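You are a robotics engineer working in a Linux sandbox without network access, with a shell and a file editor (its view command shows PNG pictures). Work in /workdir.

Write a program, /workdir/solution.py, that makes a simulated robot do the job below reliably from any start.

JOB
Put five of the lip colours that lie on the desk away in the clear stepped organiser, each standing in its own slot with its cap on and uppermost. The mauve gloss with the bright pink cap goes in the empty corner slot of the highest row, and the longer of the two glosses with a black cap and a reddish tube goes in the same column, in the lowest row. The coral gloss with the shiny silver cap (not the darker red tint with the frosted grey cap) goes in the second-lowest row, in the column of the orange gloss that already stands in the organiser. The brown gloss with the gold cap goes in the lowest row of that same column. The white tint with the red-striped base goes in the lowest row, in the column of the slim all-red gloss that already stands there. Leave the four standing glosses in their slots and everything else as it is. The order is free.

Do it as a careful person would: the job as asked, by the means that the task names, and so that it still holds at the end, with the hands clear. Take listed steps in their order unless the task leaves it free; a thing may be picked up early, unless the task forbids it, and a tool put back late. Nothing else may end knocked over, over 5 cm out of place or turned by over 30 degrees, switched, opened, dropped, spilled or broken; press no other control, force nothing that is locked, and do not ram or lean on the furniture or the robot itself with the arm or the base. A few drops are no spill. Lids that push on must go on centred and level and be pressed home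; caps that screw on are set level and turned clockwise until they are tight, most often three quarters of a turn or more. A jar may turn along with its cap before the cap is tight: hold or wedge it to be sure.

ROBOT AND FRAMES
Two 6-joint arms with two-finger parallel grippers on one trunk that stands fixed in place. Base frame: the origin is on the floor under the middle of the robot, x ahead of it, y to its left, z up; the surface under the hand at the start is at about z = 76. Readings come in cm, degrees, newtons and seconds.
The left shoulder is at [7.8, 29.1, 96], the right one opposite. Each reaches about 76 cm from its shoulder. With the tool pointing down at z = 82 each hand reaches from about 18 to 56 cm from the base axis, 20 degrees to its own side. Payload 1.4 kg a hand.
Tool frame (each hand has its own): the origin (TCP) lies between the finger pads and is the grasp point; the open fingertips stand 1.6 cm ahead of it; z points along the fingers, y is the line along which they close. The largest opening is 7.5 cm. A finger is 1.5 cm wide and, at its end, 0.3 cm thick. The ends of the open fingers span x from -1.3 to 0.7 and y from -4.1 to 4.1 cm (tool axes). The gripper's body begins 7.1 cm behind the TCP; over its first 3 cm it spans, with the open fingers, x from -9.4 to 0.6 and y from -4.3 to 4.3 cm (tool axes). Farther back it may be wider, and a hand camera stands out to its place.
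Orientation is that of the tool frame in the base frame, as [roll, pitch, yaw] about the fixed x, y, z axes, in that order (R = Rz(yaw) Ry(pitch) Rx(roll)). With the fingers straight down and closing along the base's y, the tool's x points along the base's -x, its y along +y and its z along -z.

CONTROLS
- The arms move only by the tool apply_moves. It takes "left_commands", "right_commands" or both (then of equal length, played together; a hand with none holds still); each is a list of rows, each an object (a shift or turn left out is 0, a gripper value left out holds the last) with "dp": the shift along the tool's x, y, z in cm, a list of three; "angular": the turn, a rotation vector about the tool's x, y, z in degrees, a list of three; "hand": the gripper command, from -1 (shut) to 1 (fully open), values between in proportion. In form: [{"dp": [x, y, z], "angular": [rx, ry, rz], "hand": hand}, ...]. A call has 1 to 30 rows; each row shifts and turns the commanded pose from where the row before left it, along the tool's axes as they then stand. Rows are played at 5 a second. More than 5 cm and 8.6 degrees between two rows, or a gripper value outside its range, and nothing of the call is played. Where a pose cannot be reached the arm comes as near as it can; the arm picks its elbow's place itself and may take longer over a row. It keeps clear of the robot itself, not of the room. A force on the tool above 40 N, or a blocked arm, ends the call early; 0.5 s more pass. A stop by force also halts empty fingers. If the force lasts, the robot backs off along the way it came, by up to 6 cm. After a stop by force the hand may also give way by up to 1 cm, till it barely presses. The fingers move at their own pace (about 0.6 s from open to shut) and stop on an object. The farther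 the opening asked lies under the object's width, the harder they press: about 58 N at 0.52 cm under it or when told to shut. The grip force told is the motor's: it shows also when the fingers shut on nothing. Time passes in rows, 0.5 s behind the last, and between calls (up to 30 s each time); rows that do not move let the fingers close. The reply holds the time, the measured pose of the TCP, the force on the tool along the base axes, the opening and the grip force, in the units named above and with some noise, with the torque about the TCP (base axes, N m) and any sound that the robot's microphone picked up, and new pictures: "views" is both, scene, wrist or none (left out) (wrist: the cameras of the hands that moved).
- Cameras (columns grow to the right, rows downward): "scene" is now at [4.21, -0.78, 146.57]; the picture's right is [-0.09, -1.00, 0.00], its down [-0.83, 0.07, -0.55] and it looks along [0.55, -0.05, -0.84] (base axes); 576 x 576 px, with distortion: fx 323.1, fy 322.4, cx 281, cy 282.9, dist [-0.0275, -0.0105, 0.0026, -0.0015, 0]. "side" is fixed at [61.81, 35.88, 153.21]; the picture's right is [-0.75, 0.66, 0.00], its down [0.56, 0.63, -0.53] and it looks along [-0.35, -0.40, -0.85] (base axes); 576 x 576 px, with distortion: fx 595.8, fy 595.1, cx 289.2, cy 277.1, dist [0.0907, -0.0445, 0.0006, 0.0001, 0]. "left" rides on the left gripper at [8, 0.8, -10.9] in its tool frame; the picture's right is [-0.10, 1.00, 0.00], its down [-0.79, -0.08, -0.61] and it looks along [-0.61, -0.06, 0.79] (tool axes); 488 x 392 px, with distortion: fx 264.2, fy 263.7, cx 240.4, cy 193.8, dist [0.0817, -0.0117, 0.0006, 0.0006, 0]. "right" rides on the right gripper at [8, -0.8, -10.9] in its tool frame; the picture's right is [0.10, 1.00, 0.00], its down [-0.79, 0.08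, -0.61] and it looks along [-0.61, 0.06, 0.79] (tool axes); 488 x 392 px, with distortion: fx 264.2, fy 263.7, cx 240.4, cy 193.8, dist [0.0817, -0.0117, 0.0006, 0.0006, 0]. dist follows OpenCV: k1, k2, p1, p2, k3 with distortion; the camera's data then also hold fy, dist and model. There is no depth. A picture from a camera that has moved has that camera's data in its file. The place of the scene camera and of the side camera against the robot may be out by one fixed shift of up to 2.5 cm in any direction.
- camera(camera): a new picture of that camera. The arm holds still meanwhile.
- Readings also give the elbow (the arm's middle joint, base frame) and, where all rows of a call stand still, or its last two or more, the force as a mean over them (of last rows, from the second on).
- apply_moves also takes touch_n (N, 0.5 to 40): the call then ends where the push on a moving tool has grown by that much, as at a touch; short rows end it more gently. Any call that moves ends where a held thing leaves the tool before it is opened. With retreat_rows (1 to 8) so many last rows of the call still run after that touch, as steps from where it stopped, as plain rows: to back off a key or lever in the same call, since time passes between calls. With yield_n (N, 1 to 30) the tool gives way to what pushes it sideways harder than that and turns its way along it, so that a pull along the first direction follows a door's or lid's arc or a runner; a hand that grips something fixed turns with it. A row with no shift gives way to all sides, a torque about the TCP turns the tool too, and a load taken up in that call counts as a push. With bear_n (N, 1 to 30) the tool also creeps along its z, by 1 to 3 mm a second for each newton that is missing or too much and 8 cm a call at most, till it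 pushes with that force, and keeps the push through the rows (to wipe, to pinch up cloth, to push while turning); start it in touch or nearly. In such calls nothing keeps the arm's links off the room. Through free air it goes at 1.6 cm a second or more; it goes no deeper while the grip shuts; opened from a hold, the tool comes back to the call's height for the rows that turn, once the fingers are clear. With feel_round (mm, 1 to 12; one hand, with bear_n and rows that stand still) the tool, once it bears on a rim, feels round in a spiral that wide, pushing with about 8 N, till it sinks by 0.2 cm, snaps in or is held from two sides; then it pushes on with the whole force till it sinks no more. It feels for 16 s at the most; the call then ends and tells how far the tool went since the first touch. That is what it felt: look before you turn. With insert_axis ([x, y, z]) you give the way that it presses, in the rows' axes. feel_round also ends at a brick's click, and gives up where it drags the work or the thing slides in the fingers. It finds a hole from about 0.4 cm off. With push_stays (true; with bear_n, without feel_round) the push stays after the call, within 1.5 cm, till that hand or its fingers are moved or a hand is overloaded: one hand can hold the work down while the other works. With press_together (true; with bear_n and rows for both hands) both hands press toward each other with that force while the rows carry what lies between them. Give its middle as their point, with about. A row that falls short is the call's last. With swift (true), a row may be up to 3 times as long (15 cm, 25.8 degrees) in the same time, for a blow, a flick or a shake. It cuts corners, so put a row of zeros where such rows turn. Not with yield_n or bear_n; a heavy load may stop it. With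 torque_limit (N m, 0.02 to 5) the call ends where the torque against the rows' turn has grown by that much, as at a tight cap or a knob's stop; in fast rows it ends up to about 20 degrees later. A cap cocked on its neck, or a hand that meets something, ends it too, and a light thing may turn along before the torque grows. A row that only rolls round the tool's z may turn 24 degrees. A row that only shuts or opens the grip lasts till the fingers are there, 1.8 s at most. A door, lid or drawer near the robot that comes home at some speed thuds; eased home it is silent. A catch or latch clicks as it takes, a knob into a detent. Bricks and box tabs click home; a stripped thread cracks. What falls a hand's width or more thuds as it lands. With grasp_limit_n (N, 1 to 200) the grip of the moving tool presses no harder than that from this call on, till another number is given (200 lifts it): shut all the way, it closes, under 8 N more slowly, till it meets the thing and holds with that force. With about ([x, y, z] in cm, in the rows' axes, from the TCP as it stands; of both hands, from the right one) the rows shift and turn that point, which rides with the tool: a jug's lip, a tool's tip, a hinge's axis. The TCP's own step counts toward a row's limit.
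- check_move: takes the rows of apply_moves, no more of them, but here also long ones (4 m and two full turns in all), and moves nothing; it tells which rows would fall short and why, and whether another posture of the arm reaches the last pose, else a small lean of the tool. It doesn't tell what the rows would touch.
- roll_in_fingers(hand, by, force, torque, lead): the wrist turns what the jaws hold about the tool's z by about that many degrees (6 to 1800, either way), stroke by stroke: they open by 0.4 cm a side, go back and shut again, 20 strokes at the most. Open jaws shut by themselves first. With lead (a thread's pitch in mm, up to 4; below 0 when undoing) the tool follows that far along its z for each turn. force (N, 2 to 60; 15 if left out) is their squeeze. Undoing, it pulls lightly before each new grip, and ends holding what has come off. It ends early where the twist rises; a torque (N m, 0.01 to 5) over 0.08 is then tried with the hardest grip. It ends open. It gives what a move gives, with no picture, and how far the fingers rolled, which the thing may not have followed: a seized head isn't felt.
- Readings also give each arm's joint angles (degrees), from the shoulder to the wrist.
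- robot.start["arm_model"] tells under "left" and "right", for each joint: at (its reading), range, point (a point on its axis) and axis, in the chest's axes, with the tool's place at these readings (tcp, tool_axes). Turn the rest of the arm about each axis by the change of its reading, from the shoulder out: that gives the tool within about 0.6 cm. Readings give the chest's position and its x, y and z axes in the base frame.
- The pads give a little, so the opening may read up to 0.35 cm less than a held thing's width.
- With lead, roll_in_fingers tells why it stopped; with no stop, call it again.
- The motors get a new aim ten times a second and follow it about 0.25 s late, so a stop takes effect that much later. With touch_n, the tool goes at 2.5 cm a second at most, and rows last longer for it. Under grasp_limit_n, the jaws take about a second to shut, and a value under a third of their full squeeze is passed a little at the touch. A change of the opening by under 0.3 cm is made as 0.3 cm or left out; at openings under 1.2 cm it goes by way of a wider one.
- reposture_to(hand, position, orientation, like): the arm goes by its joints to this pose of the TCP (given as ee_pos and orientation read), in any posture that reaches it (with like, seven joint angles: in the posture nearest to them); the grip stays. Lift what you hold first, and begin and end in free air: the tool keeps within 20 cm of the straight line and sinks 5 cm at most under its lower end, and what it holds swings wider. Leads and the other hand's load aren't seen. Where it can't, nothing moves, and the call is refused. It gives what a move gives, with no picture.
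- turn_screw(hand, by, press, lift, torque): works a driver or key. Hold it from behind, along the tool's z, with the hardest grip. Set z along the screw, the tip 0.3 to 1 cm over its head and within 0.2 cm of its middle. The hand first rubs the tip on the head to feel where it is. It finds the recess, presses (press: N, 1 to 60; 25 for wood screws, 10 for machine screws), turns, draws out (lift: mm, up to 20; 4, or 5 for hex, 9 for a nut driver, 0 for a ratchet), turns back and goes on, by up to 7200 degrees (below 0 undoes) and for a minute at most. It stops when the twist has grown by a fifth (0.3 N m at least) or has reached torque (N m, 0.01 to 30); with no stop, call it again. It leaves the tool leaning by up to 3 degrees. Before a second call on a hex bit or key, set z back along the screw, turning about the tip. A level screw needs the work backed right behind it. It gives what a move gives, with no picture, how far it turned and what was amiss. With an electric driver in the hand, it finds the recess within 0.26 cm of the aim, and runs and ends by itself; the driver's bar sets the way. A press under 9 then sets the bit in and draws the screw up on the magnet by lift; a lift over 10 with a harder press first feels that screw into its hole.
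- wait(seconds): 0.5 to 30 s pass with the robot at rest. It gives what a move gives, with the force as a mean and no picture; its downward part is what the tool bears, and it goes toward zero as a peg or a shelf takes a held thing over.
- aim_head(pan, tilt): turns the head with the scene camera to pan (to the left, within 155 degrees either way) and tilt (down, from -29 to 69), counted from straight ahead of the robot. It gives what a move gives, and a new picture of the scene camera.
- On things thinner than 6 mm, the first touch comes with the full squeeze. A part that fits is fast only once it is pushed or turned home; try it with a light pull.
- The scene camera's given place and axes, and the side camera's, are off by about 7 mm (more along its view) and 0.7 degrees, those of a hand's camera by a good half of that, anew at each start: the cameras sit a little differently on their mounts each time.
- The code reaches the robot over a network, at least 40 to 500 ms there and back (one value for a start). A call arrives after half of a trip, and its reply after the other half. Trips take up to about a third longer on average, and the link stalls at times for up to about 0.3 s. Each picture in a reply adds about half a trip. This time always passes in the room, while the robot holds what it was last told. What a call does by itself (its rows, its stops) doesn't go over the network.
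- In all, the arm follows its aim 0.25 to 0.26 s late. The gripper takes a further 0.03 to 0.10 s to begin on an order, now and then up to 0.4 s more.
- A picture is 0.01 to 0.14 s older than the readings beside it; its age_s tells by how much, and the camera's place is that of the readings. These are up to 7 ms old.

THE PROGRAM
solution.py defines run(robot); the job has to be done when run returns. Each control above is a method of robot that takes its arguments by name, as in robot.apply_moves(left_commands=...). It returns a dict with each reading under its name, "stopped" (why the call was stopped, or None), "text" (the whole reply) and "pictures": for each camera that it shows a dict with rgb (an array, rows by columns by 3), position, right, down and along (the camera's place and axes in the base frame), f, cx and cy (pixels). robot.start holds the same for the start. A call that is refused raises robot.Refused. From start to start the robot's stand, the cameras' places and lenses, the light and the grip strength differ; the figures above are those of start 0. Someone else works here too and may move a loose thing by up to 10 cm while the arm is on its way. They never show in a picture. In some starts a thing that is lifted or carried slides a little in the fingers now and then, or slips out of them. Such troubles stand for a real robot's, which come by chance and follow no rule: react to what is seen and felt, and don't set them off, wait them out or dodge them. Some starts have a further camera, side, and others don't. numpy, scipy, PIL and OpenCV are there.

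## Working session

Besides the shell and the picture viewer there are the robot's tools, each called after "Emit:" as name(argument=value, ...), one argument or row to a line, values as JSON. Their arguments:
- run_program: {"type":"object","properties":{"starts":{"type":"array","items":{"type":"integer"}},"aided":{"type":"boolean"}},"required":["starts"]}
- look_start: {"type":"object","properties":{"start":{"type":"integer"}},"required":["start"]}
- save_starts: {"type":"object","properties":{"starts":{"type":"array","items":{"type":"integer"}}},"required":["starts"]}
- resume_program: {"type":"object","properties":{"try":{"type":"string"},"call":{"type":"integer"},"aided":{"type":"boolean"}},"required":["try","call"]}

Start 0 reads:
time_s: 0.0
left_ee_pos: [29.47, 15.52, 102.57]
left_orientation: [-179.6, 0.0, 179.9]
left_contact_force: [0.0, 0.2, 0.0]
left_wrist_torque: [0.0, -0.02, 0.0]
left_opening: 7.49
left_grasp_force: 0.0
left_joint angles: [27.3, 9.9, 0.0, 83.4, 86.6, 89.7, 27.2]
left_elbow: [11.8, 27.01, 122.03]
right_ee_pos: [29.68, -15.46, 99.89]
right_orientation: [-179.8, 0.4, -180.0]
right_contact_force: [-0.9, 0.0, -0.2]
right_wrist_torque: [-0.01, -0.03, -0.01]
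right_opening: 7.49
right_grasp_force: 0.1
right_joint angles: [27.6, 9.5, 0.0, 89.9, 80.3, 90.3, 27.5]
right_elbow: [11.61, -27.09, 121.99]
chest position: [0.01, 0.01, 96.0]
chest axes: [[1.0, -0.0002, 0.0], [0.0002, 1.0, 0.0], [0.0, 0.0, 1.0]]
head pan, tilt: [-5.1, 56.8]
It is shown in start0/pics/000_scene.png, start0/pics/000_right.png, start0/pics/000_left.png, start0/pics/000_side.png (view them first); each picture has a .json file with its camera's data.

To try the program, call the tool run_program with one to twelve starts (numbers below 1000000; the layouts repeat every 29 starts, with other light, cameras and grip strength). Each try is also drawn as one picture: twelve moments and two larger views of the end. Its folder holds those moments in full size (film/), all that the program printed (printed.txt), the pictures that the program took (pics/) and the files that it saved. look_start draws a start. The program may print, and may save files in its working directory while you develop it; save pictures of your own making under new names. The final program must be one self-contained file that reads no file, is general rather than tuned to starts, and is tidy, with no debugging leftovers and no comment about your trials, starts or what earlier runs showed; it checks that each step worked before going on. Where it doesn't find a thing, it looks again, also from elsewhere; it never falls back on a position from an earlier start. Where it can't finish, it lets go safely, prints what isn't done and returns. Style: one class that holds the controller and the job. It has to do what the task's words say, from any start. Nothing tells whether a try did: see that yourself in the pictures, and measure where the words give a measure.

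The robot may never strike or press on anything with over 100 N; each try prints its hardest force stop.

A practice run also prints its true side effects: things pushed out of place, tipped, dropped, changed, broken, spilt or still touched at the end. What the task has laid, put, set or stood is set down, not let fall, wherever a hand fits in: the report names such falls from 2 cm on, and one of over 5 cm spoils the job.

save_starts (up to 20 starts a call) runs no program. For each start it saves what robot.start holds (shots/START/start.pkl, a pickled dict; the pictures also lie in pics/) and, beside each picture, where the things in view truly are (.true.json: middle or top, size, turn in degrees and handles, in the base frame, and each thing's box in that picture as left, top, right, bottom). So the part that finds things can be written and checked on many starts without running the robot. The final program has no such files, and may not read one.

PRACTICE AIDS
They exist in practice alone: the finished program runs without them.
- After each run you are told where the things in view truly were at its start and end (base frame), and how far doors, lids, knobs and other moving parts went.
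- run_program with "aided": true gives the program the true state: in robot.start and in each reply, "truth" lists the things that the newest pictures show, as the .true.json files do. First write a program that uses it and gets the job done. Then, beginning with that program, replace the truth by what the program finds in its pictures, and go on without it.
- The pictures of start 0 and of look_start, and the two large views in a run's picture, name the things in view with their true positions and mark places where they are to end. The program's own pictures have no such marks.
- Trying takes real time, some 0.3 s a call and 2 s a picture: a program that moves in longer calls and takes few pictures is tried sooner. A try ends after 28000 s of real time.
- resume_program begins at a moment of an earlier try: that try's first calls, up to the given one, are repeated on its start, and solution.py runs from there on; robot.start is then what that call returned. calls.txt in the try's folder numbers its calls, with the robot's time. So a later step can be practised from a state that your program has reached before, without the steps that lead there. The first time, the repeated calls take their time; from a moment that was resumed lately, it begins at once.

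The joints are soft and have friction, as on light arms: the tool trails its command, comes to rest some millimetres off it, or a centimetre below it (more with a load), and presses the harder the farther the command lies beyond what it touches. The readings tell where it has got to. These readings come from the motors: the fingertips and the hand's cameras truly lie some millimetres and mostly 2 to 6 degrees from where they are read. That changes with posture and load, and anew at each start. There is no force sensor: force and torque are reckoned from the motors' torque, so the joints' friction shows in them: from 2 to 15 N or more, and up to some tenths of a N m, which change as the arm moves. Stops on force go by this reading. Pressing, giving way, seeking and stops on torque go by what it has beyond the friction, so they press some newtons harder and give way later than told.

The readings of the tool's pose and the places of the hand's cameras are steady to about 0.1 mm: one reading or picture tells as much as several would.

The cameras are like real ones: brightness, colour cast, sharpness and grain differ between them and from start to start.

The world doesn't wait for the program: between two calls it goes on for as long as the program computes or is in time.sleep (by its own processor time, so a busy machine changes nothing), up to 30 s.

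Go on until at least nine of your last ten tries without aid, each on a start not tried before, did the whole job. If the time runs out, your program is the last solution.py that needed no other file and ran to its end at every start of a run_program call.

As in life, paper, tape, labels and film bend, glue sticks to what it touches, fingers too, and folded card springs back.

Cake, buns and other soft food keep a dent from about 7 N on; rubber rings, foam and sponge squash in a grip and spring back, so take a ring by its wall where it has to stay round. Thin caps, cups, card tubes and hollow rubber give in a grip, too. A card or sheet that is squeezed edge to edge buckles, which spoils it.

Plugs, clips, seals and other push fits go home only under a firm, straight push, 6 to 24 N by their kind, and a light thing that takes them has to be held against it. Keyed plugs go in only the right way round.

```bash
cd /workdir; ls -laR . | head -50; cat start0/pics/*.json | head -200; nproc; free -g; python3 -c "import cv2, scipy, numpy; print(cv2.__version__, scipy.__version__, numpy.__version__)"; pip list 2>/dev/null
```

```text
.:
total 16
drwxr-xr-x  4 agent agent 4096 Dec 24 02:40 .
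drwxr-xr-x 22 root  root  4096 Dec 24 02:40 ..
drwxr-xr-x  2 agent agent 4096 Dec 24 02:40 pics
drwxr-xr-x  3 agent agent 4096 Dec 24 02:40 start0

./pics:
total 8
drwxr-xr-x 2 agent agent 4096 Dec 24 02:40 .
drwxr-xr-x 4 agent agent 4096 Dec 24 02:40 ..

./start0:
total 12
drwxr-xr-x 3 agent agent 4096 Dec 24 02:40 .
drwxr-xr-x 4 agent agent 4096 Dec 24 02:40 ..
drwxr-xr-x 2 agent agent 4096 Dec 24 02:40 pics

./start0/pics:
total 1320
drwxr-xr-x 2 agent agent   4096 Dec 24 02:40 .
drwxr-xr-x 3 agent agent   4096 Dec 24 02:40 ..
-rw-r--r-- 1 agent agent    276 Jan  1  1970 000_left.json
-rw-r--r-- 1 agent agent 288760 Jan  1  1970 000_left.png
-rw-r--r-- 1 agent agent    275 Jan  1  1970 000_right.json
-rw-r--r-- 1 agent agent 226382 Jan  1  1970 000_right.png
-rw-r--r-- 1 agent agent    273 Jan  1  1970 000_scene.json
-rw-r--r-- 1 agent agent 376612 Jan  1  1970 000_scene.png
-rw-r--r-- 1 agent agent    274 Jan  1  1970 000_side.json
-rw-r--r-- 1 agent agent 426491 Jan  1  1970 000_side.png
{"position": [21.49, 16.32, 113.51], "right": [0.0989, 0.9951, -0.0062], "down": [0.7871, -0.0744, 0.6123], "along": [0.6087, -0.0654, -0.7907], "f": 264.2, "cx": 240.4, "cy": 193.8, "fy": 263.7, "dist": [0.0817, -0.0117, 0.0006, 0.0006, 0], "model": "radial", "age_s": 0.033}{"position": [21.57, -16.12, 110.81], "right": [-0.0987, 0.9951, -0.0035], "down": [0.783, 0.0799, 0.6169], "along": [0.6141, 0.0582, -0.7871], "f": 264.2, "cx": 240.4, "cy": 193.8, "fy": 263.7, "dist": [0.0817, -0.0117, 0.0006, 0.0006, 0], "model": "radial", "age_s": 0.026}{"position": [4.21, -0.78, 146.57], "right": [-0.0893, -0.996, 0.0], "down": [-0.833, 0.0747, -0.5482], "along": [0.546, -0.0489, -0.8363], "f": 323.1, "cx": 281.0, "cy": 282.9, "fy": 322.4, "dist": [-0.0275, -0.0105, 0.0026, -0.0015, 0], "model":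 "radial", "age_s": 0.021}{"position": [61.81, 35.88, 153.21], "right": [-0.7506, 0.6607, 0.0], "down": [0.5589, 0.6349, -0.5334], "along": [-0.3524, -0.4004, -0.8459], "f": 595.8, "cx": 289.2, "cy": 277.1, "fy": 595.1, "dist": [0.0907, -0.0445, 0.0006, 0.0001, 0], "model": "radial", "age_s": 0.043}2
               total        used        free      shared  buff/cache   available
Mem:               3           0           3           0           0           3
Swap:              0           0           0
4.12.0 1.16.1 2.3.5
```

View /workdir/start0/pics/000_scene.png

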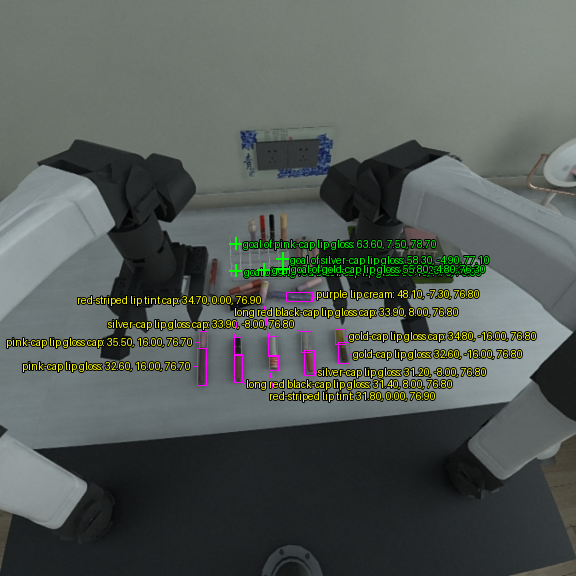

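View /workdir/start0/pics/000_right.png

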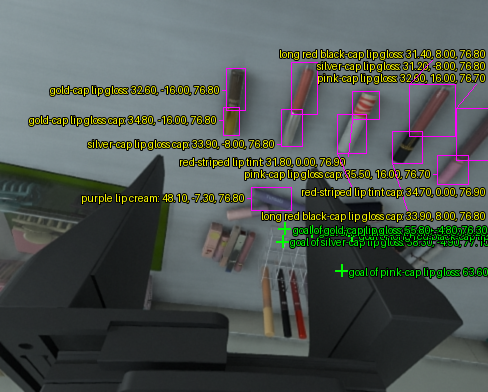

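View /workdir/start0/pics/000_left.png

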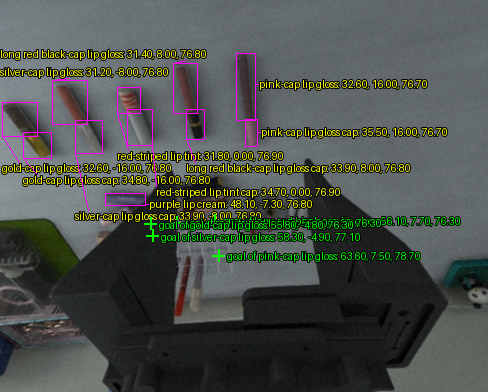

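View /workdir/start0/pics/000_side.png

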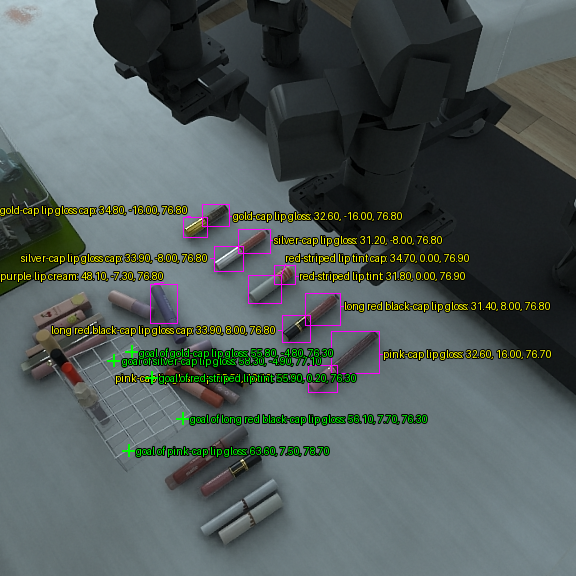

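Emit:
save_starts(
  starts=[0,1,2,3,4,5,6,7,8,9,10,11,12,13,14,15,16,17,18,19],
)

```text
shots/0: start.pkl, pics/000_scene.true.json, pics/000_right.true.json, pics/000_left.true.json, pics/000_side.true.json
shots/1: start.pkl, pics/000_scene.true.json, pics/000_right.true.json, pics/000_left.true.json, pics/000_side.true.json
shots/2: start.pkl, pics/000_scene.true.json, pics/000_right.true.json, pics/000_left.true.json, pics/000_side.true.json
shots/3: start.pkl, pics/000_scene.true.json, pics/000_right.true.json, pics/000_left.true.json, pics/000_side.true.json
shots/4: start.pkl, pics/000_scene.true.json, pics/000_right.true.json, pics/000_left.true.json, pics/000_side.true.json
shots/5: start.pkl, pics/000_scene.true.json, pics/000_right.true.json, pics/000_left.true.json, pics/000_side.true.json
shots/6: start.pkl, pics/000_scene.true.json, pics/000_right.true.json, pics/000_left.true.json, pics/000_side.true.json
shots/7: start.pkl, pics/000_scene.true.json, pics/000_right.true.json, pics/000_left.true.json, pics/000_side.true.json
shots/8: start.pkl, pics/000_scene.true.json, pics/000_right.true.json, pics/000_left.true.json, pics/000_side.true.json
shots/9: start.pkl, pics/000_scene.true.json, pics/000_right.true.json, pics/000_left.true.json, pics/000_side.true.json
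shots/10: start.pkl, pics/000_scene.true.json, pics/000_right.true.json, pics/000_left.true.json, pics/000_side.true.json
shots/11: start.pkl, pics/000_scene.true.json, pics/000_right.true.json, pics/000_left.true.json, pics/000_side.true.json
shots/12: start.pkl, pics/000_scene.true.json, pics/000_right.true.json, pics/000_left.true.json, pics/000_side.true.json
shots/13: start.pkl, pics/000_scene.true.json, pics/000_right.true.json, pics/000_left.true.json, pics/000_side.true.json
shots/14: start.pkl, pics/000_scene.true.json, pics/000_right.true.json, pics/000_left.true.json, pics/000_side.true.json
shots/15: start.pkl, pics/000_scene.true.json, pics/000_right.true.json, pics/000_left.true.json, pics/000_side.true.json
shots/16: start.pkl, pics/000_scene.true.json, pics/000_right.true.json, pics/000_left.true.json, pics/000_side.true.json
shots/17: start.pkl, pics/000_scene.true.json, pics/000_right.true.json, pics/000_left.true.json, pics/000_side.true.json
shots/18: start.pkl, pics/000_scene.true.json, pics/000_right.true.json, pics/000_left.true.json, pics/000_side.true.json
shots/19: start.pkl, pics/000_scene.true.json, pics/000_right.true.json, pics/000_left.true.json, pics/000_side.true.json
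```

```bash
cd /workdir; ls shots/0 shots/0/pics; cat shots/0/pics/000_scene.true.json; echo; cat shots/0/pics/000_side.true.json; python3 -c "
import pickle
d=pickle.load(open('shots/0/start.pkl','rb'))
for k,v in d.items():
    if k=='pictures':
        for c,p in v.items(): print(c,{a:(b.shape if a=='rgb' else b) for a,b in p.items()})
    else: print(k,v)
"
```

```text
shots/0:
pics
start.pkl

shots/0/pics:
000_left.json
000_left.png
000_left.true.json
000_right.json
000_right.png
000_right.true.json
000_scene.json
000_scene.png
000_scene.true.json
000_side.json
000_side.png
000_side.true.json
{"time_s": 0.0, "things": [{"name": "pink-cap lip gloss", "centre": [32.6, 16.0, 76.7], "size": [1.4, 1.4, 9.2], "yaw": -90.0, "tilt": 90, "foot_top_z": [76.0, 77.4], "box": [197, 348, 206, 385]}, {"name": "back row first slot", "top": [63.6, 7.5, 78.7], "size": [2.3, 2.3], "yaw": -91.0}, {"name": "silver-cap lip gloss", "centre": [31.2, -8.0, 76.8], "size": [1.5, 1.5, 6.4], "yaw": -90.0, "tilt": 90, "foot_top_z": [76.0, 77.5], "box": [304, 350, 314, 375]}, {"name": "second row sixth slot", "top": [58.3, -4.9, 77.1], "size": [2.3, 2.3], "yaw": -91.0}, {"name": "long red black-cap lip gloss", "centre": [31.4, 8.0, 76.8], "size": [1.6, 1.6, 6.8], "yaw": -90.0, "tilt": 90, "foot_top_z": [76.0, 77.6], "box": [234, 354, 242, 382]}, {"name": "front row first slot", "top": [56.1, 7.7, 76.3], "size": [2.3, 2.3], "yaw": -91.0}, {"name": "red-striped lip tint", "centre": [31.8, 0.0, 76.9], "size": [1.8, 1.8, 3.7], "yaw": -90.0, "tilt": 90, "foot_top_z": [76.0, 77.8], "box": [269, 355, 278, 370]}, {"name": "front row fourth slot", "top": [55.9, 0.2, 76.3], "size": [2.3, 2.3], "yaw": -91.0}, {"name": "gold-cap lip gloss", "centre": [32.6, -16.0, 76.8], "size": [1.7, 1.6, 5.2], "yaw": -90.0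, "tilt": 90, "foot_top_z": [76.0, 77.6], "box": [338, 342, 349, 363]}, {"name": "front row sixth slot", "top": [55.8, -4.8, 76.3], "size": [2.3, 2.3], "yaw": -91.0}, {"name": "gold-cap lip gloss cap", "centre": [34.8, -16.0, 76.8], "size": [1.7, 1.6, 6.2], "yaw": -90.0, "tilt": 90, "foot_top_z": [76.0, 77.6], "box": [335, 329, 345, 344]}, {"name": "silver-cap lip gloss cap", "centre": [33.9, -8.0, 76.8], "size": [1.5, 1.5, 8.4], "yaw": -90.0, "tilt": 90, "foot_top_z": [76.0, 77.5], "box": [301, 331, 311, 352]}, {"name": "pink-cap lip gloss cap", "centre": [35.5, 16.0, 76.7], "size": [1.4, 1.4, 9.9], "yaw": -90.0, "tilt": 90, "foot_top_z": [76.0, 77.4], "box": [199, 331, 207, 348]}, {"name": "long red black-cap lip gloss cap", "centre": [33.9, 8.0, 76.8], "size": [1.6, 1.6, 8.3], "yaw": -90.0, "tilt": 90, "foot_top_z": [76.0, 77.6], "box": [234, 337, 241, 355]}, {"name": "red-striped lip tint cap", "centre": [34.7, 0.0, 76.9], "size": [1.8, 1.8, 5.9], "yaw": -90.0, "tilt": 90, "foot_top_z": [76.0, 77.8], "box": [268, 336, 277, 356]}, {"name": "purple lip cream", "centre": [48.1, -7.3, 76.8], "size": [1.7, 1.7, 7.4], "yaw": -13.0, "tilt": 90, "foot_top_z": [75.7, 78.0], "box": [286, 292, 312, 301]}]}
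{"time_s": 0.0, "things": [{"name": "pink-cap lip gloss", "centre": [32.6, 16.0, 76.7], "size": [1.4, 1.4, 9.2], "yaw": -90.0, "tilt": 90, "foot_top_z": [76.0, 77.4], "box": [331, 331, 379, 373]}, {"name": "back row first slot", "top": [63.6, 7.5, 78.7], "size": [2.3, 2.3], "yaw": -91.0}, {"name": "silver-cap lip gloss", "centre": [31.2, -8.0, 76.8], "size": [1.5, 1.5, 6.4], "yaw": -90.0, "tilt": 90, "foot_top_z": [76.0, 77.5], "box": [238, 229, 270, 253]}, {"name": "second row sixth slot", "top": [58.3, -4.9, 77.1], "size": [2.3, 2.3], "yaw": -91.0}, {"name": "long red black-cap lip gloss", "centre": [31.4, 8.0, 76.8], "size": [1.6, 1.6, 6.8], "yaw": -90.0, "tilt": 90, "foot_top_z": [76.0, 77.6], "box": [305, 293, 340, 325]}, {"name": "front row first slot", "top": [56.1, 7.7, 76.3], "size": [2.3, 2.3], "yaw": -91.0}, {"name": "red-striped lip tint", "centre": [31.8, 0.0, 76.9], "size": [1.8, 1.8, 3.7], "yaw": -90.0, "tilt": 90, "foot_top_z": [76.0, 77.8], "box": [274, 265, 295, 284]}, {"name": "front row fourth slot", "top": [55.9, 0.2, 76.3], "size": [2.3, 2.3], "yaw": -91.0}, {"name": "gold-cap lip gloss", "centre": [32.6, -16.0, 76.8], "size": [1.7, 1.6, 5.2], "yaw": -90.0, "tilt": 90, "foot_top_z": [76.0, 77.6], "box": [202, 204, 229, 226]}, {"name": "front row sixth slot", "top": [55.8, -4.8, 76.3], "size": [2.3, 2.3], "yaw": -91.0}, {"name": "gold-cap lip gloss cap", "centre": [34.8, -16.0, 76.8], "size": [1.7, 1.6, 6.2], "yaw": -90.0, "tilt": 90, "foot_top_z": [76.0, 77.6], "box": [183, 217, 207, 237]}, {"name": "silver-cap lip gloss cap", "centre": [33.9, -8.0, 76.8], "size": [1.5, 1.5, 8.4], "yaw": -90.0, "tilt": 90, "foot_top_z": [76.0, 77.5], "box": [214, 246, 243, 271]}, {"name": "pink-cap lip gloss cap", "centre": [35.5, 16.0, 76.7], "size": [1.4, 1.4, 9.9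], "yaw": -90.0, "tilt": 90, "foot_top_z": [76.0, 77.4], "box": [308, 365, 337, 392]}, {"name": "long red black-cap lip gloss cap", "centre": [33.9, 8.0, 76.8], "size": [1.6, 1.6, 8.3], "yaw": -90.0, "tilt": 90, "foot_top_z": [76.0, 77.6], "box": [282, 315, 310, 342]}, {"name": "red-striped lip tint cap", "centre": [34.7, 0.0, 76.9], "size": [1.8, 1.8, 5.9], "yaw": -90.0, "tilt": 90, "foot_top_z": [76.0, 77.8], "box": [248, 275, 281, 303]}, {"name": "purple lip cream", "centre": [48.1, -7.3, 76.8], "size": [1.7, 1.7, 7.4], "yaw": -13.0, "tilt": 90, "foot_top_z": [75.7, 78.0], "box": [150, 284, 177, 323]}]}stopped None
text time_s: 0.0
left_ee_pos: [29.47, 15.52, 102.57]
left_orientation: [-179.6, 0.0, 179.9]
left_contact_force: [0.0, 0.2, 0.0]
left_wrist_torque: [0.0, -0.02, 0.0]
left_opening: 7.49
left_grasp_force: 0.0
left_joint angles: [27.3, 9.9, 0.0, 83.4, 86.6, 89.7, 27.2]
left_elbow: [11.8, 27.01, 122.03]
right_ee_pos: [29.68, -15.46, 99.89]
right_orientation: [-179.8, 0.4, -180.0]
right_contact_force: [-0.9, 0.0, -0.2]
right_wrist_torque: [-0.01, -0.03, -0.01]
right_opening: 7.49
right_grasp_force: 0.1
right_joint angles: [27.6, 9.5, 0.0, 89.9, 80.3, 90.3, 27.5]
right_elbow: [11.61, -27.09, 121.99]
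chest position: [0.01, 0.01, 96.0]
chest axes: [[1.0, -0.0002, 0.0], [0.0002, 1.0, 0.0], [0.0, 0.0, 1.0]]
head pan, tilt: [-5.1, 56.8]
time_s 0.0
left_ee_pos [29.47, 15.52, 102.57]
left_orientation [-179.6, 0.0, 179.9]
left_contact_force [0.0, 0.2, 0.0]
left_wrist_torque [0.0, -0.02, 0.0]
left_opening 7.49
left_grasp_force 0.0
left_joint angles [27.3, 9.9, 0.0, 83.4, 86.6, 89.7, 27.2]
left_elbow [11.8, 27.01, 122.03]
right_ee_pos [29.68, -15.46, 99.89]
right_orientation [-179.8, 0.4, -180.0]
right_contact_force [-0.9, 0.0, -0.2]
right_wrist_torque [-0.01, -0.03, -0.01]
right_opening 7.49
right_grasp_force 0.1
right_joint angles [27.6, 9.5, 0.0, 89.9, 80.3, 90.3, 27.5]
right_elbow [11.61, -27.09, 121.99]
chest position [0.01, 0.01, 96.0]
chest axes [[1.0, -0.0002, 0.0], [0.0002, 1.0, 0.0], [0.0, 0.0, 1.0]]
head pan, tilt [-5.1, 56.8]
scene {'position': array([  4.21,  -0.78, 146.57]), 'right': array([-0.0893, -0.996 ,  0.    ]), 'down': array([-0.833 ,  0.0747, -0.5482]), 'along': array([ 0.546 , -0.0489, -0.8363]), 'f': 323.1, 'cx': 281.0, 'cy': 282.9, 'fy': 322.4, 'dist': array([-0.0275, -0.0105,  0.0026, -0.0015,  0.    ]), 'model': 'radial', 'age_s': 0.021, 'rgb': (576, 576, 3)}
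right {'position': array([ 21.57, -16.12, 110.81]), 'right': array([-0.0987,  0.9951, -0.0035]), 'down': array([0.783 , 0.0799, 0.6169]), 'along': array([ 0.6141,  0.0582, -0.7871]), 'f': 264.2, 'cx': 240.4, 'cy': 193.8, 'fy': 263.7, 'dist': array([ 0.0817, -0.0117,  0.0006,  0.0006,  0.    ]), 'model': 'radial', 'age_s': 0.026, 'rgb': (392, 488, 3)}
left {'position': array([ 21.49,  16.32, 113.51]), 'right': array([ 0.0989,  0.9951, -0.0062]), 'down': array([ 0.7871, -0.0744,  0.6123]), 'along': array([ 0.6087, -0.0654, -0.7907]), 'f': 264.2, 'cx': 240.4, 'cy': 193.8, 'fy': 263.7, 'dist': array([ 0.0817, -0.0117,  0.0006,  0.0006,  0.    ]), 'model': 'radial', 'age_s': 0.033, 'rgb': (392, 488, 3)}
side {'position': array([ 61.81,  35.88, 153.21]), 'right': array([-0.7506,  0.6607,  0.    ]), 'down': array([ 0.5589,  0.6349, -0.5334]), 'along': array([-0.3524, -0.4004, -0.8459]), 'f': 595.8, 'cx': 289.2, 'cy': 277.1, 'fy': 595.1, 'dist': array([ 0.0907, -0.0445,  0.0006,  0.0001,  0.    ]), 'model': 'radial', 'age_s': 0.043, 'rgb': (576, 576, 3)}
arm_model {'left': {'at': [27.29, 9.91, 0.0, 83.37, 86.57, 89.65, 27.18], 'range': [[-148.0, 173.0], [-88.0, 118.0], [0.0, 0.0], [2.0, 175.0], [-88.0, 88.0], [2.0, 178.0], [-118.0, 118.0]], 'point': [[6.0, 30.0, -4.09], [7.78, 29.08, 0.0], [7.78, 29.08, 0.0], [11.81, 27.0, 26.01], [33.85, 15.62, 30.6], [37.38, 13.81, 23.21], [33.87, 15.59, 19.67]], 'axis': [[0.0, 0.0, -1.0], [0.4586, 0.8887, 0.0], [0.0, 0.0, 0.0], [0.4586, 0.8887, 0.0], [0.4586, 0.8887, 0.0], [0.8887, -0.4586, 0.0028], [0.0003, 0.0067, 1.0]], 'slides': [False, False, False, False, False, False, False], 'tcp': [29.47, 15.51, 6.57], 'tool_axes': [[-1.0, 0.002, 0.0003], [0.002, 1.0, -0.0067], [-0.0003, -0.0067, -1.0]]}, 'right': {'at': [27.58, 9.51, 0.0, 89.91, 80.34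, 90.35, 27.54], 'range': [[-148.0, 173.0], [-88.0, 118.0], [0.0, 0.0], [2.0, 175.0], [-88.0, 88.0], [2.0, 178.0], [-118.0, 118.0]], 'point': [[6.0, -30.0, -4.09], [7.77, -29.07, 0.0], [7.77, -29.07, 0.0], [11.64, -27.05, 26.04], [33.93, -15.41, 27.95], [37.46, -13.56, 20.56], [33.98, -15.4, 17.02]], 'axis': [[0.0, 0.0, 1.0], [-0.463, 0.8863, 0.0], [0.0, 0.0, 0.0], [-0.463, 0.8863, 0.0], [-0.463, 0.8863, 0.0], [-0.8863, -0.463, -0.0043], [0.0066, -0.0034, -1.0]], 'slides': [False, False, False, False, False, False, False], 'tcp': [29.67, -15.45, 3.89], 'tool_axes': [[-1.0, -0.0008, -0.0066], [-0.0008, 1.0, -0.0034], [0.0066, -0.0034, -1.0]]}}
```

Emit:
save_starts(
  starts=[20,21,22,23,24,25,26,27,28,29,30,31],
)

```text
shots/20: start.pkl, pics/000_scene.true.json, pics/000_right.true.json, pics/000_left.true.json, pics/000_side.true.json
shots/21: start.pkl, pics/000_scene.true.json, pics/000_right.true.json, pics/000_left.true.json, pics/000_side.true.json
shots/22: start.pkl, pics/000_scene.true.json, pics/000_right.true.json, pics/000_left.true.json, pics/000_side.true.json
shots/23: start.pkl, pics/000_scene.true.json, pics/000_right.true.json, pics/000_left.true.json, pics/000_side.true.json
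shots/24: start.pkl, pics/000_scene.true.json, pics/000_right.true.json, pics/000_left.true.json, pics/000_side.true.json
shots/25: start.pkl, pics/000_scene.true.json, pics/000_right.true.json, pics/000_left.true.json, pics/000_side.true.json
shots/26: start.pkl, pics/000_scene.true.json, pics/000_right.true.json, pics/000_left.true.json, pics/000_side.true.json
shots/27: start.pkl, pics/000_scene.true.json, pics/000_right.true.json, pics/000_left.true.json, pics/000_side.true.json
shots/28: start.pkl, pics/000_scene.true.json, pics/000_right.true.json, pics/000_left.true.json, pics/000_side.true.json
shots/29: start.pkl, pics/000_scene.true.json, pics/000_right.true.json, pics/000_left.true.json, pics/000_side.true.json
shots/30: start.pkl, pics/000_scene.true.json, pics/000_right.true.json, pics/000_left.true.json, pics/000_side.true.json
shots/31: start.pkl, pics/000_scene.true.json, pics/000_right.true.json, pics/000_left.true.json, pics/000_side.true.json
```

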